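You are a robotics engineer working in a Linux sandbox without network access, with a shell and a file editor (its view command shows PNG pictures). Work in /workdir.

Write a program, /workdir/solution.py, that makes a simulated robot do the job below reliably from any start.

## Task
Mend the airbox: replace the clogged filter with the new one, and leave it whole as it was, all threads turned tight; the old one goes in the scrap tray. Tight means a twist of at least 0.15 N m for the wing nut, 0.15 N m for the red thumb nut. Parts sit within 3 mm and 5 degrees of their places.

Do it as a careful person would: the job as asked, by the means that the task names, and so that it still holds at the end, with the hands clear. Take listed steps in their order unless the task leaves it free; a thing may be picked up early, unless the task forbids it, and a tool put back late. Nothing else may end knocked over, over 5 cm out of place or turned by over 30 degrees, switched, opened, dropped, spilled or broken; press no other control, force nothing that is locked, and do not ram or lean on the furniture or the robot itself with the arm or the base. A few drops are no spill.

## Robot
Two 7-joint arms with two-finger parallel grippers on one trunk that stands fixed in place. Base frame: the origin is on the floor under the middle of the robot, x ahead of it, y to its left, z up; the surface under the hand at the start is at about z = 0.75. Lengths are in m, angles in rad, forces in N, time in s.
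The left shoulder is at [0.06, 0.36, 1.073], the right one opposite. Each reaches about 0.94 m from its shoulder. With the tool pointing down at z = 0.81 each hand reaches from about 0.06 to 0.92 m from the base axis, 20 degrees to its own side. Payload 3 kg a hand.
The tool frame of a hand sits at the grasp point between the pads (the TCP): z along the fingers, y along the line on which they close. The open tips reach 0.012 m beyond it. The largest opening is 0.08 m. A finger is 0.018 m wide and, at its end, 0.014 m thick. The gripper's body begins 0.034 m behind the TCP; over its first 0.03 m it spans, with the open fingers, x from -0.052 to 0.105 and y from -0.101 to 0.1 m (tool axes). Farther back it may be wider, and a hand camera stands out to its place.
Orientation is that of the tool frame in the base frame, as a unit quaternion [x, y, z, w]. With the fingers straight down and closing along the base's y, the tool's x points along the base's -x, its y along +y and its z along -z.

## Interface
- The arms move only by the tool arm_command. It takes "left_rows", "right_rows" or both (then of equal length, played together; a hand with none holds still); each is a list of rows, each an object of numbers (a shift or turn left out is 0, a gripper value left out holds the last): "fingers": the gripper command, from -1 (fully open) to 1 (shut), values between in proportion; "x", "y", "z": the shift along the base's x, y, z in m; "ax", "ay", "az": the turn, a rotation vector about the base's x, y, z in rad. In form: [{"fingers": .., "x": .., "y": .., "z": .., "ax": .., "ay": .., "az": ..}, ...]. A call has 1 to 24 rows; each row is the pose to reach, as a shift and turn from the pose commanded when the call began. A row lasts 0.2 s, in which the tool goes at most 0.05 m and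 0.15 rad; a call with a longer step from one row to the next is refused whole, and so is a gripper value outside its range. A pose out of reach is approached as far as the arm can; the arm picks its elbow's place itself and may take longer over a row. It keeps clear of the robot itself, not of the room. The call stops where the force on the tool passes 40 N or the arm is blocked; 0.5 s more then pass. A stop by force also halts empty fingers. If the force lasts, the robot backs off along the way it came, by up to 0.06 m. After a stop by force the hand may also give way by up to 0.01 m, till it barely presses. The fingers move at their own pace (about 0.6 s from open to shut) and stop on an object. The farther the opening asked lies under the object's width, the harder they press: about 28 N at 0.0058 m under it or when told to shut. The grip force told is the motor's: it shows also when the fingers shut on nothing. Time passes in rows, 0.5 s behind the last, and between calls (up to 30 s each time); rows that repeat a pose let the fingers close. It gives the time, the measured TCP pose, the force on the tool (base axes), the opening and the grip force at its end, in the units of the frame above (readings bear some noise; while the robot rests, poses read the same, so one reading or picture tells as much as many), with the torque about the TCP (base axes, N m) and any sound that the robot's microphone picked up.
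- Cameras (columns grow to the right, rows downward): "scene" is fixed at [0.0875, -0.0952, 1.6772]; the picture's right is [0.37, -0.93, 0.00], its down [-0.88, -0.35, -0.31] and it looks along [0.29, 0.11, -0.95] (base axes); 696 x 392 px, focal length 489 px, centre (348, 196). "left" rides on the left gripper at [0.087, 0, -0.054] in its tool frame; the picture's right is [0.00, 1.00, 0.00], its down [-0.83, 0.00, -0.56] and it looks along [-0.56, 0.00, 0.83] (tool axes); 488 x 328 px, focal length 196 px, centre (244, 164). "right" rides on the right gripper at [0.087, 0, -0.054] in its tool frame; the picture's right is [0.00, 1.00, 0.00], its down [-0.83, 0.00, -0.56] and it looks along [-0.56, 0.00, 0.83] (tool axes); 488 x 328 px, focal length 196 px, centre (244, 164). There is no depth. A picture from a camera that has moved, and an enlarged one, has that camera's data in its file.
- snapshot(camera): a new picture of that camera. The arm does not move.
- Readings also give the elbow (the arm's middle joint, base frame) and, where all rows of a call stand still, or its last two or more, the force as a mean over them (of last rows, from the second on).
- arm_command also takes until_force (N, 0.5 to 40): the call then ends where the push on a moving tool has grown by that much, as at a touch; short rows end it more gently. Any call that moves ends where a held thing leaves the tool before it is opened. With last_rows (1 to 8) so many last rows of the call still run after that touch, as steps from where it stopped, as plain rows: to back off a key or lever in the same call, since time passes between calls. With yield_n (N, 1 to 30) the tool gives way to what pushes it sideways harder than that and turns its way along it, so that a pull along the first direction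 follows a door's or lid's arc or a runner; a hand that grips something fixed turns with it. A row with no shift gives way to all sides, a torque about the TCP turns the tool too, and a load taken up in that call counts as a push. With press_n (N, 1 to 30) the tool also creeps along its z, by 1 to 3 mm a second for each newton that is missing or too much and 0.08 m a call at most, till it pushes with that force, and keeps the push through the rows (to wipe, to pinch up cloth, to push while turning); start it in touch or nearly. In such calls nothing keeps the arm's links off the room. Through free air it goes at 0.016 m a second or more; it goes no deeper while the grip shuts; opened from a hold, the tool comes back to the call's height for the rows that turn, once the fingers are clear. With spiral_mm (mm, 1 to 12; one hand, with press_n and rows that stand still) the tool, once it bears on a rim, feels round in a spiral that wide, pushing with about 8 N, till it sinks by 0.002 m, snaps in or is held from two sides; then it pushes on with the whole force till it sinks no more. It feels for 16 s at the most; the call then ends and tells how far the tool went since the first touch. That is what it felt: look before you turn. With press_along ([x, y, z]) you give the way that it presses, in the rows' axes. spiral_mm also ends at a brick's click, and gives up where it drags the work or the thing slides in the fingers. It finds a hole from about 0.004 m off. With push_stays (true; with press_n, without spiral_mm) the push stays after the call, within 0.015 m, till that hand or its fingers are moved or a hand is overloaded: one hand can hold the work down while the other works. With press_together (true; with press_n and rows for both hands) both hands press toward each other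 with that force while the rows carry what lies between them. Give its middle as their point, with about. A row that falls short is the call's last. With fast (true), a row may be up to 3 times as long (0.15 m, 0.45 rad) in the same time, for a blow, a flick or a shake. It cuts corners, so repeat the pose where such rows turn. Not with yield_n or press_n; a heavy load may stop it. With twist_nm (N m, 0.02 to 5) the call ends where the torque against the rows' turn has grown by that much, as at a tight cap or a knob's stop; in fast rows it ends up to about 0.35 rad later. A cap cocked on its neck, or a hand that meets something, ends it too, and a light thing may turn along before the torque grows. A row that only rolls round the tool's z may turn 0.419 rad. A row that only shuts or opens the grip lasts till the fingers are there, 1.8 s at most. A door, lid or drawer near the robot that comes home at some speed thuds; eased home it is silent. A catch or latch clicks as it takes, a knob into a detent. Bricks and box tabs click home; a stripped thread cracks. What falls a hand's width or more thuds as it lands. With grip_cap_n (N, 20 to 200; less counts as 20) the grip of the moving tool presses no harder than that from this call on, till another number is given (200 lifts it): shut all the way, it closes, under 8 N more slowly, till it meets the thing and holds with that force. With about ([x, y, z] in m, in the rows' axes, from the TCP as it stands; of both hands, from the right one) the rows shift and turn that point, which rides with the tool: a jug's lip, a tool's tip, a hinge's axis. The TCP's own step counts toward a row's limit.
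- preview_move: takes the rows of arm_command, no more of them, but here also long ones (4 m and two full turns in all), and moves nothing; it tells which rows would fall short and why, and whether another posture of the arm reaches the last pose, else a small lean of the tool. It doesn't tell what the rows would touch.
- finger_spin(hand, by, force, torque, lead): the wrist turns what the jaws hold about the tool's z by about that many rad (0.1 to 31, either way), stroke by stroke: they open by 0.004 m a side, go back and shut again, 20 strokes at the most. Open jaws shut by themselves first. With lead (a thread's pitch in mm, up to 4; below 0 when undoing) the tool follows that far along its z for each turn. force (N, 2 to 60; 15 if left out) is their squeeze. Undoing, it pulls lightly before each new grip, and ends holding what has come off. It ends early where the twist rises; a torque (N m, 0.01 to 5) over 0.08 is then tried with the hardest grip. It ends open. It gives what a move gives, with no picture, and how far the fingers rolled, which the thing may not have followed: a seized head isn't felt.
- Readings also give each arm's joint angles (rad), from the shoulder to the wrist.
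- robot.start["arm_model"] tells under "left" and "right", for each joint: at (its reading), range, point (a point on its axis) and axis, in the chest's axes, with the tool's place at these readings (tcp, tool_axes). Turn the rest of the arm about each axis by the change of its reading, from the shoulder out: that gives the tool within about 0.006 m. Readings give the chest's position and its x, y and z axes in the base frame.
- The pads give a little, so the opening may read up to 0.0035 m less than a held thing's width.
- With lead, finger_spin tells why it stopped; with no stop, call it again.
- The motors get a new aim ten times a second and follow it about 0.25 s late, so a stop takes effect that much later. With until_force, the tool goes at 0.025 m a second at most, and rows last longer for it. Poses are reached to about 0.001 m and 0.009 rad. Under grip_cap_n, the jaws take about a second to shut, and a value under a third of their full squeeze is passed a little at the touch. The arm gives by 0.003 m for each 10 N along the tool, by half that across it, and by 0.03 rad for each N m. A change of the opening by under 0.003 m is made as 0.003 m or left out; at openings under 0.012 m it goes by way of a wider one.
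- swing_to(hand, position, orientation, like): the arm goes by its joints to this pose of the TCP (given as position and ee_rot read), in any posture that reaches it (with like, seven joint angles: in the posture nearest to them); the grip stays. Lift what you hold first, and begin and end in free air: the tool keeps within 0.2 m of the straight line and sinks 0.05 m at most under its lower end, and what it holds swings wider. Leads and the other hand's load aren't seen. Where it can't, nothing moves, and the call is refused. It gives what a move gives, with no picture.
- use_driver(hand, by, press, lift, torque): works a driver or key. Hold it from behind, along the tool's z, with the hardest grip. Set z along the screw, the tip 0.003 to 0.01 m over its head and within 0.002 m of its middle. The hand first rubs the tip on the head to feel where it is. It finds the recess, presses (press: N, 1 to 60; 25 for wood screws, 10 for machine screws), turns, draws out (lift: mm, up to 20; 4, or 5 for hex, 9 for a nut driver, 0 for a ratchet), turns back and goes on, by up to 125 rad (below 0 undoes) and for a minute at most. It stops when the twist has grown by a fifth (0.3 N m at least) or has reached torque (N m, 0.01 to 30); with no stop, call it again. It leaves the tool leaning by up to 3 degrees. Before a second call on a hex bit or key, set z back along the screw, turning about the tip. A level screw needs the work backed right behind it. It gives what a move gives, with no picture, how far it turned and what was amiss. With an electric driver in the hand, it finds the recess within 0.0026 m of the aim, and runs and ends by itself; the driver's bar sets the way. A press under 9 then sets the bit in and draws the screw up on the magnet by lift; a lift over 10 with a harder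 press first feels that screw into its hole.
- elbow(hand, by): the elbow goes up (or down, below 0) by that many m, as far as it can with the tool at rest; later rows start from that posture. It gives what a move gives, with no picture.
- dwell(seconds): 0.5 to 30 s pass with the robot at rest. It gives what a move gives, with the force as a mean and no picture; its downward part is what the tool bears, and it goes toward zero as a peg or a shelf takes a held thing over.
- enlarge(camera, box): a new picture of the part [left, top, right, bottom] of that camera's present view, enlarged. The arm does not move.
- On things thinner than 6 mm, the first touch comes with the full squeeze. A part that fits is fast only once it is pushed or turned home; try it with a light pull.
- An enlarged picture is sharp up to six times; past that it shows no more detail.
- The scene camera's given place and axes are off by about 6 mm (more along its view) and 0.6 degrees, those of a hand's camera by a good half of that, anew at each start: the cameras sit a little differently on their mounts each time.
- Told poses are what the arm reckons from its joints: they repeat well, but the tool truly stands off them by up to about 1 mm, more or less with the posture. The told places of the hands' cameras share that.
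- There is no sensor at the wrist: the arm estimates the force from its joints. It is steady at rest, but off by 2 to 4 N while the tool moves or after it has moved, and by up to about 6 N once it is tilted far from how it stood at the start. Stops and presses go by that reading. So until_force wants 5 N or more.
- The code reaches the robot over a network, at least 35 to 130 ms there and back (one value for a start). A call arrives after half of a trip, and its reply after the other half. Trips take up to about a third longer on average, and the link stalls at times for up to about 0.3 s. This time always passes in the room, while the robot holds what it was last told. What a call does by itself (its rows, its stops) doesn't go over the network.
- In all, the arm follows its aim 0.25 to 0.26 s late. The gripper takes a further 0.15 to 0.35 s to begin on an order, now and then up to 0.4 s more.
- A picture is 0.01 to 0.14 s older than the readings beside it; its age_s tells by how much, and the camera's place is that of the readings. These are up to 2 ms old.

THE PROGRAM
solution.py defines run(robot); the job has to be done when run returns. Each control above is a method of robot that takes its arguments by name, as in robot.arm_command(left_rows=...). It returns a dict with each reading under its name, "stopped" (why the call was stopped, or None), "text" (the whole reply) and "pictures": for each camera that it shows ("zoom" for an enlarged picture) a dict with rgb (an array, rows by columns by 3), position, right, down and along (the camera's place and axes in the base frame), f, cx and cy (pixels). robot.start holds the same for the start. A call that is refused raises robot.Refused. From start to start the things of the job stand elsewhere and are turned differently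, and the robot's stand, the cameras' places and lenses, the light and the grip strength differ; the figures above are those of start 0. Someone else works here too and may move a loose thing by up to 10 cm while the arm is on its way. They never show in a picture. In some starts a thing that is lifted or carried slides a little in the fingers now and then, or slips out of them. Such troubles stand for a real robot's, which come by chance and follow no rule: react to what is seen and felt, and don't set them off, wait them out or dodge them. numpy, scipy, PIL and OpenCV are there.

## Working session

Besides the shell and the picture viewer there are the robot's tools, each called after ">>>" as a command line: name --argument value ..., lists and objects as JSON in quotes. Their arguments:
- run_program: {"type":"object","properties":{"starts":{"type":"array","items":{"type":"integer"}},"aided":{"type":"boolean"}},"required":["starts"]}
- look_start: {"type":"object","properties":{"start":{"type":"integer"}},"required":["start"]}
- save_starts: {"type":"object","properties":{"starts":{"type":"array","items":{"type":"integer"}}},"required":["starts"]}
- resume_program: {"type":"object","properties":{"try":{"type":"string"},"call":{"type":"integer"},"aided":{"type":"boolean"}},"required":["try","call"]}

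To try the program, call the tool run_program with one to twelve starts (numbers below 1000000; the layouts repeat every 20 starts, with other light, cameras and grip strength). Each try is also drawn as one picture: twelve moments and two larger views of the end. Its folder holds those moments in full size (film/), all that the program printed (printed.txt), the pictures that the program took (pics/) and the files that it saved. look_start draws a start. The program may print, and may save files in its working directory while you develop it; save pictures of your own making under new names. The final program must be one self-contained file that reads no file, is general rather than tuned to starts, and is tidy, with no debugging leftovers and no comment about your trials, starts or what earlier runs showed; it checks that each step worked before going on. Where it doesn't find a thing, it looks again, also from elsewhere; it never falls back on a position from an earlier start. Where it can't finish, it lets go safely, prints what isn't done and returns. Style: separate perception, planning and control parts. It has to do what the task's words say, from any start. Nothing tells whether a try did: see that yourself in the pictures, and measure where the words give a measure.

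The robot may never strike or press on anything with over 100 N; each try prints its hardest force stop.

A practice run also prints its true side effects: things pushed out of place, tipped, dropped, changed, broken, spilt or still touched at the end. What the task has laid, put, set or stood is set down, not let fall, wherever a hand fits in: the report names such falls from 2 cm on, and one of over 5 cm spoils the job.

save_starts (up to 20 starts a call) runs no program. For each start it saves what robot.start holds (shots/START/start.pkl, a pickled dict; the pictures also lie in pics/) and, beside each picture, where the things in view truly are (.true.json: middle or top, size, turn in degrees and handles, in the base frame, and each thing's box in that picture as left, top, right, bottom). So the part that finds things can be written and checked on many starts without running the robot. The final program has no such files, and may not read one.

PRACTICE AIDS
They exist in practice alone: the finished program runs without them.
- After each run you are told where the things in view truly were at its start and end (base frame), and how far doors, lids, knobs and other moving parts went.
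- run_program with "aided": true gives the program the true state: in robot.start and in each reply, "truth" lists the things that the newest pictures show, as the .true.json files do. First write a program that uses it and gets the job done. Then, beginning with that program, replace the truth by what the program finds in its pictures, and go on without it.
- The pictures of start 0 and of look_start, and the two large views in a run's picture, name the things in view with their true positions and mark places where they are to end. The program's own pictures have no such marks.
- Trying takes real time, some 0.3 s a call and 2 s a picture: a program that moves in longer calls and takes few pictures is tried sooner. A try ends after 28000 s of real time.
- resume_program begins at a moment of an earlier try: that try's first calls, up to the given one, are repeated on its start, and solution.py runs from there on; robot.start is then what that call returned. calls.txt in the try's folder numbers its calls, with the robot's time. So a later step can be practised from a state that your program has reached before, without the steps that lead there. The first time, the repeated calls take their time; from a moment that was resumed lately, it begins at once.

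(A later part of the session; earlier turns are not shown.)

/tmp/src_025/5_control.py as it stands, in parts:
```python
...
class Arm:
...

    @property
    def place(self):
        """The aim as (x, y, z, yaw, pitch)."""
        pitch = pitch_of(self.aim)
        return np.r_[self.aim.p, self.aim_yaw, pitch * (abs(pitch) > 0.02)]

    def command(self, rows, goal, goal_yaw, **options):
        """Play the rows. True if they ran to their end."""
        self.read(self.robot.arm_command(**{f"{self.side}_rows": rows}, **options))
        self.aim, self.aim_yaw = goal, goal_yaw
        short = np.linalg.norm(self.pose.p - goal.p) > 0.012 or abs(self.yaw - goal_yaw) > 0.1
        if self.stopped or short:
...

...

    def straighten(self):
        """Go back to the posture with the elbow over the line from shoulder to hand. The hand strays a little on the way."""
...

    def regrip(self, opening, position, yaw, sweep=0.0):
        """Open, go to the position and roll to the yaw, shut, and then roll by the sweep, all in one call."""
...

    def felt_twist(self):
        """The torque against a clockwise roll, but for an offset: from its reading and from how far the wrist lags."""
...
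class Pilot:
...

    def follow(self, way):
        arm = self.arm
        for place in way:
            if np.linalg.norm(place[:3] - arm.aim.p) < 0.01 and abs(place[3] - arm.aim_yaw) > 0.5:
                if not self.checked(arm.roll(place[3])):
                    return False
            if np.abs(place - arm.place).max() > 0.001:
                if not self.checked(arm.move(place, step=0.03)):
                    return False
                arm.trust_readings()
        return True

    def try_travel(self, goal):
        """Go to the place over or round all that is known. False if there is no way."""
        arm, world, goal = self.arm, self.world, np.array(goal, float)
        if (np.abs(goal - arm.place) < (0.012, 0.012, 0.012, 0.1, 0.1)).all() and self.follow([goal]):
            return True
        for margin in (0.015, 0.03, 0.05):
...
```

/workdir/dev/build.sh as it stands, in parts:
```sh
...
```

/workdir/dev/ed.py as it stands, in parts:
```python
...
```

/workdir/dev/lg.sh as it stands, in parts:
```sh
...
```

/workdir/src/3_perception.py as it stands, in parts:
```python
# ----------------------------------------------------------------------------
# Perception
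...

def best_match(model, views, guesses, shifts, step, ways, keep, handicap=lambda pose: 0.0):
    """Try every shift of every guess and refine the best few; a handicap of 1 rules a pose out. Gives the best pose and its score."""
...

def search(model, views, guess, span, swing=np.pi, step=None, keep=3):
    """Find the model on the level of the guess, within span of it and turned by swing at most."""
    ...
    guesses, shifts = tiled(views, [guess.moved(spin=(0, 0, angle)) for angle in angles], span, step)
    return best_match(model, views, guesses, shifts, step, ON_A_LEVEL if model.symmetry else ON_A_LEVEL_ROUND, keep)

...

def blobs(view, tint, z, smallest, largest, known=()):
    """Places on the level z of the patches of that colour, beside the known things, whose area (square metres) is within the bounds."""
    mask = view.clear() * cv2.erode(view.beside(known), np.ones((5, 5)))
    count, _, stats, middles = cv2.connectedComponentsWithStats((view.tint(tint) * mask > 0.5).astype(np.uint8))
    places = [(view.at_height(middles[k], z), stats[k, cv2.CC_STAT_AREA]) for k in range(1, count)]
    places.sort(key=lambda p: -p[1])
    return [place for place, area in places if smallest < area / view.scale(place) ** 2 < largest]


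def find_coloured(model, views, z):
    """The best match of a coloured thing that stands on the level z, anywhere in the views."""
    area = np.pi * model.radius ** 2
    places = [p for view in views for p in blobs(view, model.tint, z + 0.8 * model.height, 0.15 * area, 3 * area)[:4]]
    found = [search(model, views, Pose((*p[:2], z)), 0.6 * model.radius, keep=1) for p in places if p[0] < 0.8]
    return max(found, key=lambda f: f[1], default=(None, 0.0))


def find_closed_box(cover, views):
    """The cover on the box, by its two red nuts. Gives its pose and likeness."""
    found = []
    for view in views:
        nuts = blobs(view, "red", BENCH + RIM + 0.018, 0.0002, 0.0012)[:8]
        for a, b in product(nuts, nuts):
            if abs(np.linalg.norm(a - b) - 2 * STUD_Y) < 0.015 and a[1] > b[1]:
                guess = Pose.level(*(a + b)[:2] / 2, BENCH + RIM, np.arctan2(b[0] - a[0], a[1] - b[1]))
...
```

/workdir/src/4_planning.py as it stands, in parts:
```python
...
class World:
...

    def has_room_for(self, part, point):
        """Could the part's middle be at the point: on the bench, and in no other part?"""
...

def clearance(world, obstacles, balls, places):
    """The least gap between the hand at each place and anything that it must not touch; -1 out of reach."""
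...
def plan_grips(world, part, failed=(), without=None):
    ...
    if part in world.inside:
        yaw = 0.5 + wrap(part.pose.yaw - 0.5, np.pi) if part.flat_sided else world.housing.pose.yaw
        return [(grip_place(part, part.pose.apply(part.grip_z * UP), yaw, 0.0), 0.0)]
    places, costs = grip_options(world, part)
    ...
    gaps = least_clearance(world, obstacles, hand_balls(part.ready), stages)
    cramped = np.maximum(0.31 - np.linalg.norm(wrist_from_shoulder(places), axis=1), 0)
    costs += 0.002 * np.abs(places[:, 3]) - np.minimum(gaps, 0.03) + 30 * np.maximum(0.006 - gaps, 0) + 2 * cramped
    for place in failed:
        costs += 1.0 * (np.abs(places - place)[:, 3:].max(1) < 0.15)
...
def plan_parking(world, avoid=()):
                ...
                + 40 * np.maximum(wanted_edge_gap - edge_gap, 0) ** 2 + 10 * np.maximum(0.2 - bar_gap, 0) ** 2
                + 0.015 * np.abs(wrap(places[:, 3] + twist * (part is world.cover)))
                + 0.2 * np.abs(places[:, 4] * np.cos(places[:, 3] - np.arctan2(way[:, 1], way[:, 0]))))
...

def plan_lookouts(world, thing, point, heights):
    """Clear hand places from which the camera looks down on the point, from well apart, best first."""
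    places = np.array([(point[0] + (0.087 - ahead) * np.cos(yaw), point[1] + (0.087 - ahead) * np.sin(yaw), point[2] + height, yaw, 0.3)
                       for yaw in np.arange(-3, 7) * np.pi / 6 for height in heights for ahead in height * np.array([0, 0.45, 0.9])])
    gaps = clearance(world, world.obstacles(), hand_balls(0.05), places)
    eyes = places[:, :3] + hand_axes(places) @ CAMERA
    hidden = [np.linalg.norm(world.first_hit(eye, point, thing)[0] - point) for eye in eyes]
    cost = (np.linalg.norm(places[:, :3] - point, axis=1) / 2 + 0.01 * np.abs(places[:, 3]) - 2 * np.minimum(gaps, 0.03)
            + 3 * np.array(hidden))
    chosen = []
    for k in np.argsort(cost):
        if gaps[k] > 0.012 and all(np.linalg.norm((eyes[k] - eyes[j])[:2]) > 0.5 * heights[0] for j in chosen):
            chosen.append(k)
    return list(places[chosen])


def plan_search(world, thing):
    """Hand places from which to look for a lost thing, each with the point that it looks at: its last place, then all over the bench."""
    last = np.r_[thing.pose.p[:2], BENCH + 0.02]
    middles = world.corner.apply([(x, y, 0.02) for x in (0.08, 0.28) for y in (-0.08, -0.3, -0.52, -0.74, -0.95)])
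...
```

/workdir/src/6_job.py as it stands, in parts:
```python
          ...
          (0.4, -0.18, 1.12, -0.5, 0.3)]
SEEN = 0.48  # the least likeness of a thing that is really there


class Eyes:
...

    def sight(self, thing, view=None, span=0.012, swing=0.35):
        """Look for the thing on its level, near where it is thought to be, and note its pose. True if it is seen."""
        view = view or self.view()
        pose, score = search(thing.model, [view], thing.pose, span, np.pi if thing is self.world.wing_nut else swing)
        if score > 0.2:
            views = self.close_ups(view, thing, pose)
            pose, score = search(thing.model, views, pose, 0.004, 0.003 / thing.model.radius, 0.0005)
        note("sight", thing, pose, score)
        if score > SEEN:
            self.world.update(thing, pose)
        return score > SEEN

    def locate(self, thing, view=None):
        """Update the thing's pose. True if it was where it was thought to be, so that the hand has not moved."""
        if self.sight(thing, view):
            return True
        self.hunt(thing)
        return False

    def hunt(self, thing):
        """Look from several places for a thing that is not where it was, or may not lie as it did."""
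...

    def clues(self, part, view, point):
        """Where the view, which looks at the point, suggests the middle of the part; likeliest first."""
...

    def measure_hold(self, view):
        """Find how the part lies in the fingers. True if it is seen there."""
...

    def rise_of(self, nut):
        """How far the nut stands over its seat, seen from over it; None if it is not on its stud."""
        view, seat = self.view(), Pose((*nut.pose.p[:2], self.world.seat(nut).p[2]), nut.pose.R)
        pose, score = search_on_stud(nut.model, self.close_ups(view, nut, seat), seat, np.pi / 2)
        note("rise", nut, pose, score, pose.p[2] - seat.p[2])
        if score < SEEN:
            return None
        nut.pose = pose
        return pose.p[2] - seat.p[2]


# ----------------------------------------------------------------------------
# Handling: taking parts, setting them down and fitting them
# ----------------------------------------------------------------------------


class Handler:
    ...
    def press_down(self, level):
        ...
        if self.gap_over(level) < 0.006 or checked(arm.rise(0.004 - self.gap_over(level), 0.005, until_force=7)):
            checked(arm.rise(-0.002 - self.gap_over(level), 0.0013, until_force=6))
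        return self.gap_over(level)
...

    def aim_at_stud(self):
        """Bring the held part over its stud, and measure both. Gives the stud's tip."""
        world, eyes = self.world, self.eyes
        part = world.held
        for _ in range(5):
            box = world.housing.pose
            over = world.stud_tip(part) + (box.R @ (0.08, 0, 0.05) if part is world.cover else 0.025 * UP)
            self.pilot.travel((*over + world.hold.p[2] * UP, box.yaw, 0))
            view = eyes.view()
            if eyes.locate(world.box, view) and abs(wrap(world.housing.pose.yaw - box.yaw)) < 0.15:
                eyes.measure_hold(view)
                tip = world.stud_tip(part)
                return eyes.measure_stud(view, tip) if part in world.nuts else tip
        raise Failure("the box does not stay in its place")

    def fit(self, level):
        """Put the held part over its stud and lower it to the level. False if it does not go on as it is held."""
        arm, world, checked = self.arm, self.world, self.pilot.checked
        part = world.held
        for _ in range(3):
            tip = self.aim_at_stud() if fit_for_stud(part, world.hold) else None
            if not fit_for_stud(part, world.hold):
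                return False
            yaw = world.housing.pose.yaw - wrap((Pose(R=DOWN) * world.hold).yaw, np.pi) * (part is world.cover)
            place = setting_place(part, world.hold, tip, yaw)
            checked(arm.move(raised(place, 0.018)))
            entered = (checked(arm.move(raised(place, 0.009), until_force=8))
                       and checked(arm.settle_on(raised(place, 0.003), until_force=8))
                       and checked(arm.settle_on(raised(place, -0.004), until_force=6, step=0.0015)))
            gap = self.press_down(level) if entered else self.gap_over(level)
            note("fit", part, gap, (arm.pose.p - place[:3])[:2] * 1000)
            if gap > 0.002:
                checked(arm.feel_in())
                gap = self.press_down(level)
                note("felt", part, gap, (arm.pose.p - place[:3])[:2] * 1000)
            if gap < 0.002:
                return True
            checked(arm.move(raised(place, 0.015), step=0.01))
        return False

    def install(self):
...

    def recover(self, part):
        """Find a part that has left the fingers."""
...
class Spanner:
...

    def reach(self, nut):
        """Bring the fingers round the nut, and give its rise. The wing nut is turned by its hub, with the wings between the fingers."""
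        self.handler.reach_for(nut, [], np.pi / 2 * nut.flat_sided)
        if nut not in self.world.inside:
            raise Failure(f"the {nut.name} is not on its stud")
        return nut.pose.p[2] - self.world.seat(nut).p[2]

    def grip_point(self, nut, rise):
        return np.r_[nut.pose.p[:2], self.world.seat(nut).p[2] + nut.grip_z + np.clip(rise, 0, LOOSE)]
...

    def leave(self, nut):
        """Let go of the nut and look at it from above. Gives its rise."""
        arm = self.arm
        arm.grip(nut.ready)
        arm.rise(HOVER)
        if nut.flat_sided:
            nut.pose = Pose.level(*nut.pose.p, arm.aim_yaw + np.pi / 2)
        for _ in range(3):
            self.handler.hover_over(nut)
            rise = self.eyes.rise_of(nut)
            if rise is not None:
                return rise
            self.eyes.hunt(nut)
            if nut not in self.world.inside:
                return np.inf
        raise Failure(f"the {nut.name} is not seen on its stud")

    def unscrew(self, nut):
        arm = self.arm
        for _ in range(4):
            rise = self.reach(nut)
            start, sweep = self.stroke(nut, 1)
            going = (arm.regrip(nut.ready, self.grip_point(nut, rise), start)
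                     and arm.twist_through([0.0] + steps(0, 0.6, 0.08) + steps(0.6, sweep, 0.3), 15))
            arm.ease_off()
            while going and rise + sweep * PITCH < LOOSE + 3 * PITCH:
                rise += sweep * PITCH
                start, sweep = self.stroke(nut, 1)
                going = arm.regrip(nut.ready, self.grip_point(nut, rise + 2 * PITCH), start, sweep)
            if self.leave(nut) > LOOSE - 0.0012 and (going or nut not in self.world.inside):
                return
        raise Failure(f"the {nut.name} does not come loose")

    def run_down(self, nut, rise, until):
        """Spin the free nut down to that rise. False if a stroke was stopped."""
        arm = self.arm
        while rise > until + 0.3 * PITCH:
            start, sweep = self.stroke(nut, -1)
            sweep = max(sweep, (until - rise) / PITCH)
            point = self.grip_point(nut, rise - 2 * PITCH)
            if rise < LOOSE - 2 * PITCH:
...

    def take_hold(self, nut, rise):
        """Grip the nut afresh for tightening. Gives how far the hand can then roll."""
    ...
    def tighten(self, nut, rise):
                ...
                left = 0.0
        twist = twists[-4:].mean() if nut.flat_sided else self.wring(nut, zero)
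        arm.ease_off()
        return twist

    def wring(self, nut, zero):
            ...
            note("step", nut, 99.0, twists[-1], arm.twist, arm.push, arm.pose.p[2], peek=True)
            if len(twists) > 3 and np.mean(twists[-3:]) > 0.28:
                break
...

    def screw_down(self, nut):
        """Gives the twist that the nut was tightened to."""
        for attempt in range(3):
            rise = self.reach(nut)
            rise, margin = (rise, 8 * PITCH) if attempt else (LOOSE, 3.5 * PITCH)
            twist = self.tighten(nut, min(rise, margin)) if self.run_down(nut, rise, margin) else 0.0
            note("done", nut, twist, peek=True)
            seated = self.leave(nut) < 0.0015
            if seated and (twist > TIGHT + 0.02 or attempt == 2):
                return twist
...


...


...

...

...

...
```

```bash
cd /workdir; python3 - <<'EOF'
import sys; sys.path.insert(0,'dev')
from ed import *
# ---- perception
block(V,'def blobs','def find_coloured','''def blobs(view, tint, z, smallest, largest, known=()):
    """Places on the level z of the patches of that colour whose area (square metres) is within the bounds.

    Patches on the coloured ones among the known (model, pose) pairs do not count.
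    """
    mask = np.ones(view.rgb.shape[:2], np.float32)
    for model, pose in sorted(known, key=lambda k: k[1].p[2]):
        mask[view.beside([(model, pose)]) == 0] = not model.tint
    mask = view.clear() * cv2.erode(mask, np.ones((5, 5)))
    count, _, stats, middles = cv2.connectedComponentsWithStats((view.tint(tint) * mask > 0.5).astype(np.uint8))
    places = [(view.at_height(middles[k], z), stats[k, cv2.CC_STAT_AREA]) for k in range(1, count)]
    places.sort(key=lambda p: -p[1])
    return [place for place, area in places if smallest < area / view.scale(place) ** 2 < largest]


def crossing(eyes, marks):
    """The point nearest to the lines from the eyes through the marks, and by how much the lines miss it."""
    ways = [(mark - eye) / np.linalg.norm(mark - eye) for eye, mark in zip(eyes, marks)]
    across = [np.eye(3) - np.outer(way, way) for way in ways]
    point = np.linalg.pinv(sum(across)) @ sum(a @ eye for a, eye in zip(across, eyes))
    return point, max(np.linalg.norm(a @ (point - eye)) for a, eye in zip(across, eyes))


''')
# ---- planning
sub(P,'''        yaw = 0.5 + wrap(part.pose.yaw - 0.5, np.pi) if part.flat_sided else world.housing.pose.yaw
''','''        bearing = np.arctan2(*(part.pose.p[:2] - SHOULDER)[::-1])
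        yaw = bearing + wrap(part.pose.yaw - bearing, np.pi) if part.flat_sided else world.housing.pose.yaw
''')
block(P,'def plan_lookouts','def plan_search','''def plan_lookouts(world, thing, point, heights):
    """Clear hand places from which the camera looks down on the point, from well apart, best first."""
    stands = np.array(list(product(np.arange(-3, 7) * np.pi / 6, heights, (0.2, 0.5, 0.85))))
    yaw, height, slant = stands.T
    beyond = CAMERA[0] - slant * (height - CAMERA[2])
    places = np.c_[point + np.c_[beyond * np.cos(yaw), beyond * np.sin(yaw), height], yaw, 0 * yaw]
    gaps = clearance(world, world.obstacles(), hand_balls(0.05), places)
    eyes = places[:, :3] + hand_axes(places) @ CAMERA
    hidden = np.array([np.linalg.norm(world.first_hit(eye, point, thing)[0] - point) for eye in eyes])
    cramped = np.maximum(0.35 - np.linalg.norm(wrist_from_shoulder(places), axis=1), 0)
    cost = height / 2 + 0.06 * np.abs(slant - 0.5) + 0.01 * np.abs(yaw) - 2 * np.minimum(gaps, 0.03) + 3 * hidden + cramped
    chosen = []
    for k in np.argsort(cost):
        if gaps[k] > 0.012 and all(np.linalg.norm((eyes[k] - eyes[j])[:2]) > 0.7 * heights[0] for j in chosen):
            chosen.append(k)
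    return list(places[chosen])


''')
# ---- control
block(C,'    @property\n    def askew','    def straighten','''    @property
    def askew(self):
        """Has the upper arm wandered round its own axis? That costs reach."""
        return abs(self.joints[2]) > 1.0

    def keep_elbow_up(self):
        if abs(np.sin(self.joints[1]) * np.sin(self.joints[2])) > 0.12:
            with suppress(self.robot.Refused):
                self.read(self.robot.elbow(hand=self.side, by=0.3))

''')
block(C,'    def regrip','    def felt_twist','''    def regrip(self, opening, position, yaw, sweep=0.0, lean=0.0):
        """Go to the position, open, roll to the yaw, shut, and then roll by the sweep, leaning with that force; all in one call."""
        shift = dict(zip("xyz", (position - self.aim.p).tolist()))
        back, sink = yaw - self.aim_yaw, lean * GIVE
        rows = [shift, {**shift, "fingers": finger_command(opening)}]
        rows += [{**shift, "az": a} for a in steps(0, back, ROLL_ROW)]
        rows += [{**shift, "az": back, "fingers": 1}]
        rows += [{**shift, "z": shift["z"] - sink, "az": a} for a in steps(back, back + sweep, ROLL_ROW)]
        return self.command(rows, Pose(position - sink * UP, turn((0, 0, back + sweep)) @ self.aim.R), yaw + sweep)

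    def twist_through(self, angles, lean=None):
        """Roll through the angles, while the hand leans on the work with that force or keeps its height."""
        sink = 0.0 if lean is None else self.aim.p[2] - self.pose.p[2] + lean * GIVE
        return self.command([{"az": a, "z": -sink} for a in angles], self.aim.moved(-sink * UP, (0, 0, angles[-1])),
                            self.aim_yaw + angles[-1])

    def ease_off(self):
        """Stop leaning on the work."""
        self.twist_through([0.0], 0)

''')
block(C,'    def follow','    def try_travel','''    def follow(self, way):
        """Go from place to place, in short legs between which the elbow is kept up."""
        arm = self.arm
        for corner in way:
            if np.linalg.norm(corner[:3] - arm.aim.p) < 0.01 and abs(corner[3] - arm.aim_yaw) > 0.5 and not arm.place[4]:
                if not self.checked(arm.roll(corner[3])):
                    return False
            start = arm.place
            length = max(np.linalg.norm((corner - start)[:3]) / 0.4, np.abs(corner - start)[3:].sum() / 1.6)
            for share in steps(0, 1, 1 / length) if np.abs(corner - start).max() > 0.001 else ():
                if not self.checked(arm.move(start + share * (corner - start), step=0.03)):
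                    return False
                arm.keep_elbow_up()
                arm.trust_readings()
        return True

''')
EOF
grep -n "def travel_to_any" -A12 src/5_control.py | head -20; sh dev/lg.sh 025_start48 520 545 | cut -c1-200
```

```text
226:    def travel_to_any(self, goals):
227-        """Go to the first of the places to which there is a way. Gives its number."""
228-        for afresh in (False, True):
229-            if afresh:
230-                self.start_afresh()
231-            for k, goal in enumerate(goals):
232-                if self.try_travel(goal):
233-                    return k
234-        raise Blocked
235-
236-    def travel(self, goal):
237-        self.travel_to_any([goal])
238-
  c520 t839 n1  p[0.4885,-0.1156,0.8937] y1.87 F[-0.9,2.0,-2.4] w0.0741 g0.0 q0.1,0.1  
  c521 t842 n14  p[0.4255,-0.3669,0.894] y0.01 F[-0.2,2.1,0.0] w0.0741 g0.0 q-0.2,-0.1  
  c522 t844 n3  p[0.4259,-0.3673,0.8151] y0.01 F[-0.2,0.9,0.1] w0.0741 g0.1 q0.1,-0.1  
sight c524 cover at[0.4255,-0.3669,0.75] yaw0.2 err[0.52 0.1  0.  ] tyaw0.0 tilt0 0.6868
  c525 t845 n1  p[0.426,-0.3662,0.8149] y0.01 F[0.3,2.5,-1.0] w0.0741 g0.1 q0.1,-0.1  
grip c525 cover [0.426,-0.367,0.77,0.003,0.0]
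  c526 t847 n5 uf8 p[0.426,-0.367,0.7923] y0.01 F[-0.3,1.2,-1.1] w0.0741 g0.1 q0.2,-0.0  
  c527 t848 n6 uf8 p[0.4253,-0.3669,0.7697] y0.01 F[2.0,-0.2,-0.6] w0.0741 g0.0 q0.3,-0.0  
  c528 t850 n1  p[0.4251,-0.3667,0.7696] y0.01 F[0.9,1.0,-1.1] w0.0541 g45.1 q0.3,-0.0  
  c529 t851 n3  p[0.4254,-0.3666,0.7948] y0.01 F[1.0,1.5,-3.9] w0.0541 g44.6 q0.2,-0.1  
  c530 t853 n4  p[0.4253,-0.3665,0.9056] y0.01 F[1.9,1.3,-3.8] w0.0541 g45.0 q-0.2,-0.1  
  c531 t856 n10  p[0.568,-0.1275,0.9049] y-0.16 F[0.9,-0.1,-2.9] w0.0541 g45.0 q0.3,0.1  
sight c533 housing at[0.4721,-0.1098,0.75] yaw-24.4 err[-18.18   2.44   0.  ] tyaw-11.0 tilt0 0.6475
  c534 t858 n3  p[0.5454,-0.1428,0.9053] y-0.42 F[1.5,2.8,-3.0] w0.0541 g44.9 q0.2,0.1  
STALE c535 housing [ 0.47 -0.11] -> [0.503,-0.118,0.795] -101.0 0
sight c537 housing at[0.4827,-0.1136,0.75] yaw-16.2 err[-6.87  0.45  0.  ] tyaw-11.0 tilt0 0.4430
HUNT c537 housing
  c538 t860 n3  p[0.5453,-0.1431,0.9823] y-0.43 F[-0.6,0.7,-3.3] w0.0541 g45.0 q0.1,0.1  
  c539 t862 n6  p[0.3881,-0.1097,0.983] y-0.00 F[-0.9,0.9,-2.8] w0.0541 g44.8 q-0.1,0.1  
sight c542 housing at[0.5819,-0.1028,0.75] yaw-90.3 err[78.86  1.19  0.  ] tyaw-11.0 tilt0 0.2694
  c543 t868 n8  p[0.4302,-0.1826,0.9827] y1.05 F[0.5,1.2,-3.2] w0.0541 g45.1 q-0.1,0.1  
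sight c544 housing at[0.5635,0.0079,0.75] yaw56.2 err[ 68.26 137.54   0.  ] tyaw-11.0 tilt0 0.1825
  c545 t874 n16  p[0.4309,-0.0364,0.983] y-1.04 F[-0.3,0.8,-3.1] w0.0541 g45.0 q-0.1,0.2  
```

```bash
cd /workdir; cat > /tmp/v.py <<'EOF'
import sys; sys.path.insert(0,'/workdir/dev')
from rec import *
r=Run('025_start48'); vs=r.group(533); h=THINGS['housing']; t=truth_pose(vs[0],h,np.zeros(3)); print(t.p,np.degrees(t.yaw),len(vs))
bad=Pose.level(0.4721,-0.1098,.75,np.radians(-24.4))
for p in (t,bad): print([round(float(likeness(h.model,p,[v])[0]),2) for v in vs],[len(h.model.seen_edges(p,v)[0]) for v in vs])
print(search(h.model,vs[:1],t,.012,.35)[1])
save([draw(vs[0],[(h.model,t)],1),draw(vs[0],[(h.model,bad)],1)],2)
EOF
python3 /tmp/v.py
```

```text
[ 0.4893 -0.1153  0.75  ] -11.0 2
[0.65, 0.29] [180, 84]
[0.59, 0.69] [116, 83]
0.7176090962642521
```

View /tmp/a.png

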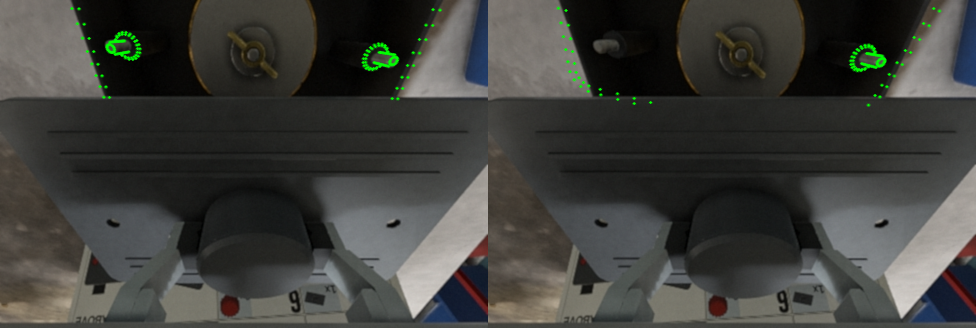

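```bash
cd /workdir; python3 - <<'EOF'
import sys; sys.path.insert(0,'dev')
from ed import *
sub(V,'def best_match(model, views, guesses, shifts, step, ways, keep, handicap=lambda pose: 0.0):','def no_handicap(pose):\n    return 0.0\n\n\ndef best_match(model, views, guesses, shifts, step, ways, keep, handicap=no_handicap):')
sub(V,'def search(model, views, guess, span, swing=np.pi, step=None, keep=3):','def search(model, views, guess, span, swing=np.pi, step=None, keep=4, handicap=no_handicap):')
sub(V,'ON_A_LEVEL if model.symmetry else ON_A_LEVEL_ROUND, keep)','ON_A_LEVEL if model.symmetry else ON_A_LEVEL_ROUND, keep, handicap)')
block(J,'    def sight(self','    def locate','''    def sight(self, thing, view=None, span=0.012, swing=0.35):
        """Look for the thing on its level, near where it is thought to be, and note its pose. True if it is seen."""
        world, view = self.world, view or self.view()

        def stud_unseen(pose):
            tips = pose.apply([(0, y, SIDE_STUD_TOP) for y in (-STUD_Y, STUD_Y)])
            return float(thing is world.housing and not view.sample(view.clear(), tips).all())

        pose, score = search(thing.model, [view], thing.pose, span, np.pi if thing is world.wing_nut else swing, handicap=stud_unseen)
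        if score > 0.2:
            views = self.close_ups(view, thing, pose)
            pose, score = search(thing.model, views, pose, 0.004, 0.003 / thing.model.radius, 0.0005)
        note("sight", thing, pose, score)
        if score > SEEN:
            world.update(thing, pose)
        return score > SEEN

''')
sub(J,'''    def hunt(self, thing):''','''    def check_box(self):
        """See where the box stands now."""
        box = self.world.housing.pose
        self.pilot.travel((*box.apply((0.02, 0, 0.17)), box.yaw, 0))
        if not self.sight(self.world.box, span=0.02):
            self.hunt(self.world.box)

    def hunt(self, thing):''')
block(J,'    def clues(self','    def measure_hold','''    def patches(self, part, view, z):
        """Places on the level z where the view shows patches of the part's colour that nothing known accounts for."""
        known = [(thing.model, pose) for thing, pose in self.world.obstacles(part) if thing is not self.world.tray]
        area = np.pi * part.model.radius ** 2
        return blobs(view, part.model.tint, z, 0.04 * area, 4 * area, known)

    def clues(self, part, view, point):
        """Where the view, which looks at the point, suggests the middle of the part; likeliest first."""
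        world, model = self.world, part.model
        if model.tint:
            hits = [world.first_hit(view.pose.p, place, part) for place in self.patches(part, view, BENCH + model.middle[2])]
            clues = [view.at_height(view.project(hit), hit[2] + model.middle[2]) if thing else hit
                     for hit, thing in hits if thing is not world.leaflet]
            clues = sorted((c for c in clues if world.has_room_for(part, c)), key=lambda c: np.linalg.norm(c - point))
        else:
            bench = np.r_[point[:2], BENCH]
            levels = [(bench, 0.16, [0.002]), (world.seat(part).p, 0.09, [0, 0.008, 0.016]),
                      (bench, 0.07, np.arange(0.012, world.top_near(point, model.radius + 0.04, part) - BENCH + 0.013, 0.01))]
            found = [search_lying(model, [view], base + model.middle, model.rests[:1], span, heights, 0.004, world.room_test(part))
                     for base, span, heights in levels if view.shows(base)]
            clues = [pose.apply(model.middle) for pose, score in sorted(found, key=lambda f: -f[1]) if score > 0.25]
        note("clues", part, np.round(clues, 3).tolist(), peek=True)
        return clues

    def examine(self, part, point):
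        """Look at the point from two sides for the part, however it lies, and note its pose. True if it is there."""
        world, model, views, marks = self.world, part.model, [], []
        span = 0.012 + 0.3 * model.radius
        for place in plan_lookouts(world, part, point, model.radius + np.array([0.08, 0.12, 0.17]))[:6]:
            if len(views) < 2 and self.pilot.try_travel(place):
                view = self.view()
                near = [p for p in self.patches(part, view, point[2]) if np.linalg.norm(p - point) < 0.05] if part in world.nuts else []
                marks.append(near[0] if near else point)
                views.append(self.camera.close_up(view, (marks[-1] + point) / 2, model.radius + span + np.linalg.norm(marks[-1] - point) / 2))
        if not views:
            return False
        seen, miss = crossing([view.pose.p for view in views], marks)
        if len(views) == 2 and miss < 0.005 and np.linalg.norm(seen - point) < 0.06:
            point = seen
        for _ in range(2):
            pose, score = search_lying(model, views, point, model.rests, span, np.arange(-0.6, 0.61, 0.15) * span,
                                       max(0.0015, model.radius / 30), world.room_test(part))
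            note("examined", part, pose, pose.tilt, point.round(4).tolist(), score)
            if not 0.4 < score < SURE:
                break
            point = pose.apply(model.middle)
        if score < SURE - 0.07 * (not model.tint):
            return False
        if pose.tilt < 0.15:
            flat = Pose.level(*pose.p[:2], BENCH if abs(pose.p[2] - BENCH) < 0.003 else pose.p[2], pose.yaw)
            flat = refine(model, flat, views, ON_A_LEVEL if model.symmetry else ON_A_LEVEL_ROUND, 0.001)
            if likeness(model, flat, views)[0] > score - 0.04:
                pose = flat
        world.found(part, pose)
        return True

''')
sub(J,'SEEN = 0.48  # the least likeness of a thing that is really there','SEEN = 0.48  # the least likeness of a thing that is really there\nSURE = 0.6  # the same, where it may lie anyhow')
block(J,'    def rise_of','# ------------------------------------------------------------------------','''    def rise_of(self, nut):
        """How far the nut stands over its seat, seen from over it and after a quarter turn; None if it is not on its stud."""
        arm, seat = self.arm, Pose((*nut.pose.p[:2], self.world.seat(nut).p[2]), nut.pose.R)
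        views = self.close_ups(self.view(), nut, seat)
        arm.roll(arm.aim_yaw + np.copysign(np.pi / 2, arm.middle_yaw - arm.aim_yaw))
        views += self.close_ups(self.view(), nut, seat)
        pose, score = search_on_stud(nut.model, views, seat, np.pi / 2)
        note("rise", nut, pose, score, pose.p[2] - seat.p[2])
        if score < SEEN or np.linalg.norm((pose.p - self.world.seat(nut).p)[:2]) > 0.004:
            return None
        nut.pose = pose
        return pose.p[2] - seat.p[2]


''')
sub(P,'''    def has_room_for(self''','''    def top_near(self, point, radius, but):
        """The height of the tallest thing within the radius of the upright through the point."""
        return max([BENCH] + [pose.apply(thing.model.hull)[:, 2].max() for thing, pose in self.obstacles(but) if thing is not self.leaflet
                              and np.linalg.norm((pose.p - point)[:2]) < radius + thing.model.radius])

    def has_room_for(self''')
# fitting
sub(J,'checked(arm.rise(-0.002 - self.gap_over(level), 0.0013, until_force=6))','checked(arm.rise(-0.0045 - self.gap_over(level), 0.0013, until_force=6))')
block(J,'    def aim_at_stud','    def recover','''    def aim_at_stud(self):
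        """Bring the held part over its stud, and measure both. Gives the stud's tip, or None if the part hides too much."""
        world, eyes = self.world, self.eyes
        part = world.held
        for _ in range(5):
            box = world.housing.pose
            over = world.stud_tip(part) + (box.R @ (0.08, 0, 0.05) if part is world.cover else 0.025 * UP)
            self.pilot.travel((*over + world.hold.p[2] * UP, box.yaw, 0))
            view = eyes.view()
            if not eyes.sight(world.box, view):
                if part is world.cover:
                    return None
                eyes.hunt(world.box)
            elif abs(wrap(world.housing.pose.yaw - box.yaw)) < 0.1:
                eyes.measure_hold(view)
                tip = world.stud_tip(part)
                return eyes.measure_stud(view, tip) if part in world.nuts else tip
        raise Failure("the box does not stay in its place")

    def fit(self, level):
        """Put the held part over its stud and lower it to the level. False if it does not go on as it is held."""
        arm, world, checked = self.arm, self.world, self.pilot.checked
        part = world.held
        for _ in range(3):
            tip = self.aim_at_stud() if fit_for_stud(part, world.hold) else None
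            if tip is None or not fit_for_stud(part, world.hold):
                return False
            yaw = world.housing.pose.yaw - wrap((Pose(R=DOWN) * world.hold).yaw, np.pi) * (part is world.cover)
            place = setting_place(part, world.hold, tip, yaw)
            checked(arm.move(raised(place, 0.018)))
            entered = (checked(arm.move(raised(place, 0.009), until_force=8))
                       and checked(arm.settle_on(raised(place, 0.003), until_force=8))
                       and checked(arm.settle_on(raised(place, -0.004), until_force=6, step=0.0015)))
            gap = self.press_down(level) if entered else self.gap_over(level)
            note("fit", part, gap, (arm.pose.p - place[:3])[:2] * 1000)
            if gap > 0.002:
                checked(arm.feel_in())
                gap = self.gap_over(level) if self.gap_over(level) < 0.002 else self.press_down(level)
                note("felt", part, gap, (arm.pose.p - place[:3])[:2] * 1000)
            if -0.0035 < gap < 0.002:
                return True
            checked(arm.rise(place[2] + 0.015 - arm.aim.p[2], 0.01))
        return False

    def install(self):
        """Fit the held part, or else set it aside to take it afresh. True if it is seen in its place."""
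        world, eyes = self.world, self.eyes
        part = world.held
        level = world.seat(part).p[2] + LOOSE * (part in world.nuts)
        if self.in_doubt or not self.fit(level):
            self.in_doubt = True
            self.park()
            eyes.check_box()
            return False
        self.let_go(level)
        world.put_inside(part, part.pose)
        if part in world.nuts and eyes.rise_of(part) is None:
            eyes.hunt(part)
        elif part not in world.nuts:
            eyes.locate(part)
        return part in world.inside and abs(part.pose.p[2] - level) < 0.003

''')
# threads
block(J,'    def reach(self, nut)','    def grip_point','''    def reach(self, nut):
        """Bring the fingers round the nut, and give its rise. The wing nut is turned by its hub, with the wings between the fingers."""
        self.handler.reach_for(nut, [], np.pi / 2 * nut.flat_sided)
        return nut.pose.p[2] - self.world.seat(nut).p[2]

''')
block(J,'    def leave(self','    def take_hold','''    def leave(self, nut):
        """Let go of the nut, and see where the box and the nut now are. Gives its rise, which is endless if it is off its stud."""
        arm = self.arm
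        arm.grip(nut.ready)
        arm.rise(HOVER)
        yaw = arm.aim_yaw + np.pi / 2
        self.eyes.check_box()
        nut.pose = Pose.level(*nut.pose.p, yaw)
        for _ in range(3):
            self.handler.hover_over(nut)
            rise = self.eyes.rise_of(nut)
            if rise is not None:
                return rise
            self.eyes.hunt(nut)
            if nut not in self.world.inside:
                return np.inf
        raise Failure(f"the {nut.name} is not seen on its stud")

    def unscrew(self, nut):
        arm = self.arm
        for _ in range(4):
            rise = self.reach(nut)
            start, sweep = self.stroke(nut, 1)
            going = (arm.regrip(nut.ready, self.grip_point(nut, rise), start)
                     and arm.twist_through([0.0] + steps(0, 0.6, 0.08) + steps(0.6, sweep, 0.3), 15))
            arm.ease_off()
            while going and rise + sweep * PITCH < LOOSE + 3 * PITCH:
                rise += sweep * PITCH
                start, sweep = self.stroke(nut, 1)
                going = arm.regrip(nut.ready, self.grip_point(nut, rise + 2 * PITCH), start, sweep)
            if self.leave(nut) > LOOSE - 0.0012 and (going or nut not in self.world.inside):
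                return
        raise Failure(f"the {nut.name} does not come loose")

    def run_down(self, nut, rise, until):
        """Spin the free nut down to that rise, or until it resists. False if a stroke was stopped."""
        arm, felt = self.arm, []
        while rise > until + 0.3 * PITCH and not (len(felt) > 2 and min(felt[-2:]) > np.median(felt[:-2]) + 0.18):
            start, sweep = self.stroke(nut, -1)
            sweep = max(sweep, (until - rise) / PITCH)
            point = self.grip_point(nut, rise - 2 * PITCH)
            if rise < LOOSE - 2 * PITCH:
                going = arm.regrip(nut.ready, point, start, sweep, lean=4)
            else:
                going = arm.regrip(nut.ready, point, start) and arm.twist_through([0.0] + steps(0, sweep, 0.25), 6)
            if not going:
                return False
            rise += sweep * PITCH
            felt.append(arm.felt_twist())
        note("spun", nut, np.round(felt, 2).tolist(), arm.push)
        arm.ease_off()
        return True

    def idle_twists(self, nut):
        """What the twist reads while the open hand rolls as it does in tightening."""
        arm, felt = self.arm, []
        arm.grip(nut.ready)
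        for _ in range(6):
            arm.twist_through([-0.08] * 2)
            felt.append(arm.felt_twist())
        arm.roll(arm.aim_yaw + 0.48)
        return felt

''')
sub(J,'''        twist = twists[-4:].mean() if nut.flat_sided else self.wring(nut, zero)
''','''        twist = twists[-4:].mean()
        if not nut.flat_sided and twist < 0.26:
            twist = max(twist, self.wring(nut, zero))
''')
sub(J,'if len(twists) > 3 and np.mean(twists[-3:]) > 0.28:','if len(twists) > 3 and np.mean(twists[-4:]) > 0.24:')
block(J,'    def screw_down','# ------------------------------------------------------------------------','''    def screw_down(self, nut):
        """Gives the twist that the nut was tightened to, or None if it has to be put on its stud again."""
        rise, margin = LOOSE, 3.5 * PITCH
        for attempt in range(4):
            self.reach(nut)
            twist = self.tighten(nut, min(rise, margin)) if self.run_down(nut, rise, margin) else 0.0
            note("done", nut, twist, peek=True)
            rise, margin = self.leave(nut), 10 * PITCH
            if nut not in self.world.inside:
                return None
            if rise < 0.0015 and (twist > TIGHT + 0.02 or attempt >= 2):
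                return twist
            if rise > 0.0015 and twist > TIGHT:
                self.unscrew(nut)
                return None
            rise = max(rise, 0.0)
        raise Failure(f"the {nut.name} does not screw down")


''')
block(J,'    def put_on','    def withdraw','''    def put_on(self, part):
        self.handler.carry(part, self.handler.install)

    def screw_on(self, nut):
        for _ in range(3):
            self.put_on(nut)
            twist = self.spanner.screw_down(nut)
            if twist is not None:
                print(f"The {nut.name} bears {twist:.2f} N m" + ("." if twist >= TIGHT else ", so it may not be tight."))
                return
        raise Failure(f"the {nut.name} does not take its thread")

''')
sub(J,'''[(f"fit the {part.name}", partial(self.put_on, part)) for part in on])''','''[(f"fit the {part.name}", partial(self.screw_on if part in world.nuts else self.put_on, part)) for part in on])''')
EOF
sh dev/build.sh; sh dev/lg.sh 025_start40 497 560 | grep -v "^  c" | cut -c1-220; tail -25 runs/025_start40/log.txt | cut -c1-160 | grep -v "^    "
```

```text
grip c498 right thumb nut [0.528,-0.323,0.764,0.524,0.0]
hold c506 right thumb nut at[0.4007,-0.2208,0.8018] yaw89.8 err[ 0.8  -1.53 -0.71] tyaw136.0 tilt72 0.5748 p[ 8.46 -0.31  5.06] r[-0.   77.39  0.  ]
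down c509 right thumb nut 0.0006 [0.4,-0.22,0.765,1.574,-0.582] 0.7684
examined c519 right thumb nut at[0.4008,-0.2203,0.7466] yaw-7.0 err[ 1.76 -1.58 -5.51] tyaw146.0 tilt62 0.1252 [0.3999,-0.2245,0.759] 0.6574
straightened c522 [ 0.73 -0.36  0.02  2.69  0.02  0.82  0.74]
grip c525 right thumb nut [0.399,-0.221,0.762,1.449,-0.4]
hold c534 right thumb nut at[0.3997,-0.2538,0.7941] yaw89.9 err[ 0.72  5.19 -6.9 ] tyaw153.0 tilt64 0.5265 p[ 0.33  0.07 20.86] r[ 0.   20.25  0.  ]
down c537 right thumb nut -0.0016 [0.4,-0.267,0.768,1.571,-0.353] 0.0029
examined c551 right thumb nut at[0.3965,-0.267,0.7614] yaw-79.0 err[-0.79  4.21  0.09] tyaw170.0 tilt62 1.6036 [0.3996,-0.2602,0.759] 0.5764
  c692 t1119 n4  p[0.397, -0.2551, 0.8924] y-0.94 F[1.3, 0.3, -0.1] Mz-0.01 w0.024 g28.0 q-0.3,-2.2  
  c693 t1120 n4  p[0.397, -0.2551, 0.8924] y-0.94 F[1.3, 0.3, -0.2] Mz-0.02 w0.024 g28.1 q-0.3,-2.2  
  c694 t1121 n16  p[0.3975, -0.2562, 0.8925] y-0.91 F[1.3, -0.7, 0.0] Mz-0.03 w0.024 g28.3 q-0.3,-2.2  
  c695 t1122 n16  p[0.3985, -0.2569, 0.8924] y-0.90 F[0.0, -0.8, -0.4] Mz-0.02 w0.024 g28.2 q-0.3,-2.2  
  c696 t1122 n16  p[0.3982, -0.2565, 0.8924] y-0.89 F[0.3, -2.1, 0.0] Mz0.02 w0.024 g27.4 q-0.3,-2.2  
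  c697 t1125 n8  p[0.3995, -0.254, 0.8922] y-0.89 F[0.2, -2.1, 0.5] Mz0.03 w0.024 g27.6 q-0.3,-2.2  
  c698 t1125 n8  p[0.3999, -0.2496, 0.8932] y-0.88 F[0.4, -1.3, 0.0] Mz0.0 w0.024 g28.0 q-0.3,-2.3  
  c699 t1126 n8  p[0.4012, -0.2472, 0.8932] y-0.89 F[0.0, -1.2, 0.9] Mz0.01 w0.024 g28.3 q-0.3,-2.3  
  c700 t1127 n4  p[0.4012, -0.2471, 0.8933] y-0.89 F[-0.3, -1.0, 0.8] Mz0.05 w0.024 g28.1 q-0.3,-2.3  
  c701 t1128 n4  p[0.4, -0.2466, 0.8942] y-0.88 F[0.1, -1.0, 0.6] Mz-0.02 w0.024 g27.9 q-0.3,-2.3  
  c702 t1128 n4  p[0.3998, -0.2476, 0.8943] y-0.88 F[0.7, -1.1, 0.4] Mz0.06 w0.024 g28.3 q-0.3,-2.3  
  c703 t1129 n3 {'until_force': 15} p[0.3997, -0.2476, 0.8952] y-0.88 F[0.7, -0.5, 0.1] Mz0.01 w0.024 g27.9 q-0.2,-2.3  
  c704 t1130 n4  p[0.3987, -0.2472, 0.8951] y-0.88 F[1.2, -0.4, 0.4] Mz0.02 w0.024 g28.8 q-0.2,-2.3  
  c705 t1131 n4  p[0.3985, -0.2472, 0.8961] y-0.88 F[1.4, 0.1, -0.2] Mz0.05 w0.024 g28.0 q-0.2,-2.3  
  c706 t1132 n4  p[0.3986, -0.2473, 0.8961] y-0.88 F[1.6, 0.0, -0.3] Mz0.06 w0.024 g27.9 q-0.2,-2.3  
  c707 t1132 n8  p[0.3988, -0.2456, 0.896] y-0.88 F[0.5, -0.9, -0.4] Mz0.02 w0.024 g28.6 q-0.2,-2.3  
  c708 t1133 n8  p[0.3994, -0.2427, 0.8952] y-0.88 F[-0.5, -2.0, -0.2] Mz-0.08 w0.024 g28.0 q-0.2,-2.4  
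  c709 t1134 n8  p[0.3997, -0.2417, 0.8944] y-0.88 F[-0.1, -2.6, 0.6] Mz0.01 w0.024 g28.2 q-0.2,-2.4  
  c710 t1135 n20 {'until_force': 7} p[0.3991, -0.2416, 0.8928] y-0.88 F[-0.3, -1.8, 1.6] Mz0.04 w0.024 g27.8 q-0.2,-2.4  
  c711 t1136 n1  p[0.3991, -0.2416, 0.8927] y-0.88 F[-0.2, -1.7, 1.7] Mz0.04 w0.0358 g0.0 q-0.2,-2.4  thud
  c712 t1137 n4  p[0.3986, -0.2414, 0.8926] y-0.88 F[0.6, -2.0, 1.3] Mz0.06 w0.0358 g0.1 q-0.2,-2.4  
  c713 t1138 n4  p[0.3987, -0.2414, 0.8926] y-0.88 F[0.6, -1.9, 1.1] Mz0.03 w0.0358 g0.1 q-0.2,-2.4  
  c714 t1138 n4  p[0.3975, -0.2407, 0.8936] y-0.88 F[0.9, -2.4, 0.9] Mz-0.03 w0.0358 g0.1 q-0.2,-2.4  
  c715 t1139 n4  p[0.3973, -0.2419, 0.8935] y-0.88 F[0.8, -1.7, 0.7] Mz-0.09 w0.0358 g0.1 q-0.2,-2.4  
  c716 t1140 n7 {'until_force': 15} p[0.3973, -0.2419, 0.8935] y-0.88 F[0.8, -1.7, 0.7] Mz-0.09 w0.0358 g0.1 q-0.2,-2.4  
```

```bash
cd /workdir; sh dev/lg.sh 025_start40 522 575 | grep "^  c" | awk '{print $1,$3,$(4),$5,$6,$(NF)}' | sed 's/F\[.*\]//' | cut -c1-60 | paste - - | column -t | cut -c1-170
```

```text
bash: column: command not found
```

```bash
cd /workdir; sh dev/lg.sh 025_start40 522 570 | grep "^  c" | sed -E 's/ t[0-9]+//; s/F\[[^]]*\]//; s/w0\.[0-9]+ g[0-9.]+//; s/\{.*\}//; s/ +/ /g' | cut -c1-60 | paste - - 
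```

```text
 c522 n0 SWING p[0.3427,-0.0913,0.9895] y-0.00 q-0.4,0.0 	 c523 n7 p[0.4068,-0.1507,0.9902] y0.72 q-0.4,-0.2 
 c524 n7 p[0.396,-0.2385,0.9895] y1.45 q-0.7,-0.8 	 c525 n7 p[0.3967,-0.2383,0.8047] y1.45 q-0.4,-2.0 
 c526 n1 p[0.3965,-0.238,0.8049] y1.45 q-0.4,-2.0 	 c527 n5 uf8 p[0.3979,-0.2292,0.7831] y1.45 q-0.5,-2.2 
 c528 n6 uf8 p[0.3989,-0.222,0.7648] y1.45 q-0.6,-2.3 STOP6 	 c529 n1 p[0.3987,-0.2218,0.7647] y1.45 q-0.6,-2.3 
 c530 n3 p[0.3972,-0.2323,0.7875] y1.45 q-0.5,-2.1 	 c531 n1 p[0.3977,-0.2321,0.8133] y1.45 q-0.4,-1.9 
 c532 n2 p[0.3998,-0.2607,0.8138] y1.57 q-0.4,-1.9 	 c535 n1 p[0.4,-0.2672,0.8048] y1.57 q-0.4,-2.0 
 c536 n7 uf7 p[0.4,-0.2668,0.7737] y1.57 q-0.5,-2.3 	 c537 n5 uf6 p[0.3997,-0.2671,0.7681] y1.57 q-0.5,-2.3 
 c538 n1 p[0.3997,-0.2671,0.7681] y1.57 q-0.5,-2.3 	 c539 n4 p[0.3994,-0.2668,0.8135] y1.57 q-0.4,-1.9 
 c540 n2 p[0.3995,-0.2667,0.8509] y1.57 q-0.3,-1.5 	 c541 n12 p[0.3999,-0.2664,0.8513] y0.00 q-0.1,-2.1 
 c542 n5 p[0.4001,-0.2637,0.8502] y-0.00 q-0.4,-2.5 	 c543 n3 p[0.4004,-0.2638,0.8491] y-0.00 q-0.4,-2.5 
 c546 n1 p[0.3997,-0.2644,0.8505] y-0.00 q-0.4,-2.5 	 c547 n8 p[0.3995,-0.2642,0.8506] y1.05 q-0.4,-2.4 
 c548 n3 p[0.3994,-0.2642,0.8506] y1.05 q-0.4,-2.4 	 c549 n3 p[0.3982,-0.2648,0.849] y1.05 q-0.4,-2.5 
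 c552 n5 p[0.3963,-0.2655,0.8667] y1.05 q-0.3,-2.5 	 c553 n5 p[0.3962,-0.2656,0.8705] y1.05 q-0.3,-2.5 
 c554 n4 p[0.3951,-0.2664,0.874] y1.05 q-0.3,-2.4 	 c555 n3 uf15 p[0.3949,-0.2659,0.8767] y1.05 q-0.3,-2.5 
 c556 n4 p[0.3946,-0.2666,0.879] y1.05 q-0.3,-2.5 	 c557 n4 p[0.3936,-0.266,0.8819] y1.05 q-0.3,-2.5 
 c558 n4 p[0.3932,-0.2673,0.8839] y1.05 q-0.2,-2.5 	 c559 n10 p[0.3932,-0.2668,0.8838] y1.07 q-0.2,-2.4 
 c560 n10 p[0.3963,-0.2822,0.8814] y1.34 q-0.6,-1.7 	 c561 n6 p[0.3959,-0.2833,0.8801] y1.37 q-0.6,-1.7 
 c562 n4 p[0.3952,-0.2833,0.8796] y1.38 q-0.6,-1.7 	 c563 n4 p[0.3957,-0.2833,0.8786] y1.39 q-0.6,-1.7 
 c564 n4 p[0.3951,-0.2832,0.8777] y1.40 q-0.7,-1.7 	 c565 n20 p[0.3973,-0.2902,0.8763] y0.51 q-0.3,-2.5 
 c566 n19 p[0.3969,-0.2913,0.8751] y0.49 q-0.3,-2.5 	 c567 n19 p[0.397,-0.2914,0.8737] y0.47 q-0.3,-2.5 
 c568 n4 p[0.3954,-0.2917,0.8723] y1.11 q-0.3,-2.4 	 c569 n2 p[0.3948,-0.291,0.8713] y1.19 q-0.3,-2.3 
 c570 n5 p[0.3942,-0.2908,0.8693] y1.24 q-0.3,-2.2 	
```

```bash
cd /workdir; python3 - <<'EOF'
import sys; sys.path.insert(0,'dev')
from ed import *
sub(C,'''            length = max(np.linalg.norm((corner - start)[:3]) / 0.4, np.abs(corner - start)[3:].sum() / 1.6)
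            for share in steps(0, 1, 1 / length) if np.abs(corner - start).max() > 0.001 else ():
''','''            leg = 0.08 if max(abs(start[4]), abs(corner[4])) > 0.15 else 0.36
            length = max(np.linalg.norm((corner - start)[:3]), np.abs(corner - start)[3:].sum() / 4.5)
            for share in steps(0, 1, leg / length) if length > 0.0005 else ():
''')
sub(P,'''    cramped = np.maximum(0.31 - np.linalg.norm(wrist_from_shoulder(places), axis=1), 0)
    costs += 0.002 * np.abs(places[:, 3]) - np.minimum(gaps, 0.03) + 30 * np.maximum(0.006 - gaps, 0) + 2 * cramped
''','''    costs += 0.002 * np.abs(places[:, 3]) - np.minimum(gaps, 0.03) + 30 * np.maximum(0.006 - gaps, 0) + 2 * cramp(places)
''')
sub(P,'''    cramped = np.maximum(0.35 - np.linalg.norm(wrist_from_shoulder(places), axis=1), 0)
''','')
sub(P,'+ 3 * hidden + cramped','+ 3 * hidden + 2 * cramp(places)')
sub(P,'''def clearance(world''','''def cramp(places):
    """How much nearer to the shoulder the wrist is at each place than the arm likes; a leaning hand needs more room."""
    return np.maximum(0.33 + 0.15 * np.abs(places[:, 4]) - np.linalg.norm(wrist_from_shoulder(places), axis=1), 0)


def clearance(world''')
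sub(P,'''                + 0.015 * np.abs(wrap(places[:, 3] + twist * (part is world.cover)))''','''                + 0.015 * np.abs(wrap(places[:, 3] + twist * (part is world.cover))) + 2 * cramp(places)''')
EOF
cat > dev/x3.py <<'EOF'

def _run(robot):
    job = Job(robot); arm = job.arm; P = job.pilot
    left = Arm(robot, "left"); left.move(np.r_[left.aim.p[:2], 1.15, left.aim_yaw, 0]); left.move((0.32, 0.58, 1.15, 0, 0))
    def show(t): print(t, arm.joints.round(2), arm.pose.p.round(4), round(arm.yaw, 2), round(SPY.t))
    for p in [(0.343, -0.09, 0.99, 0, 0), (0.407, -0.15, 0.99, 0.72, -0.2), (0.396, -0.2385, 0.99, 1.45, -0.4), (0.396, -0.2385, 0.87, 1.45, -0.4), (0.396, -0.2385, 0.95, 1.45, 0.6), (0.396, -0.2385, 0.87, 1.45, 0.6),
              (0.396, -0.2385, 0.95, 0, 0), (0.45, -0.3, 0.95, 3.0, 0), (0.4, -0.1, 0.95, -1.0, 0), (0.38, -0.4, 0.95, 2.0, 0), (0.5, -0.1, 0.97, -1.0, 0.7), (0.5, -0.1, 0.97, 2.0, -0.5), (0.4, -0.3, 0.95, 0, 0)]:
        ok = P.follow([np.array(p)]); show(f'{p} {ok}')
EOF
sh dev/build.sh dev/x3.py
```

```text
(no output)
```

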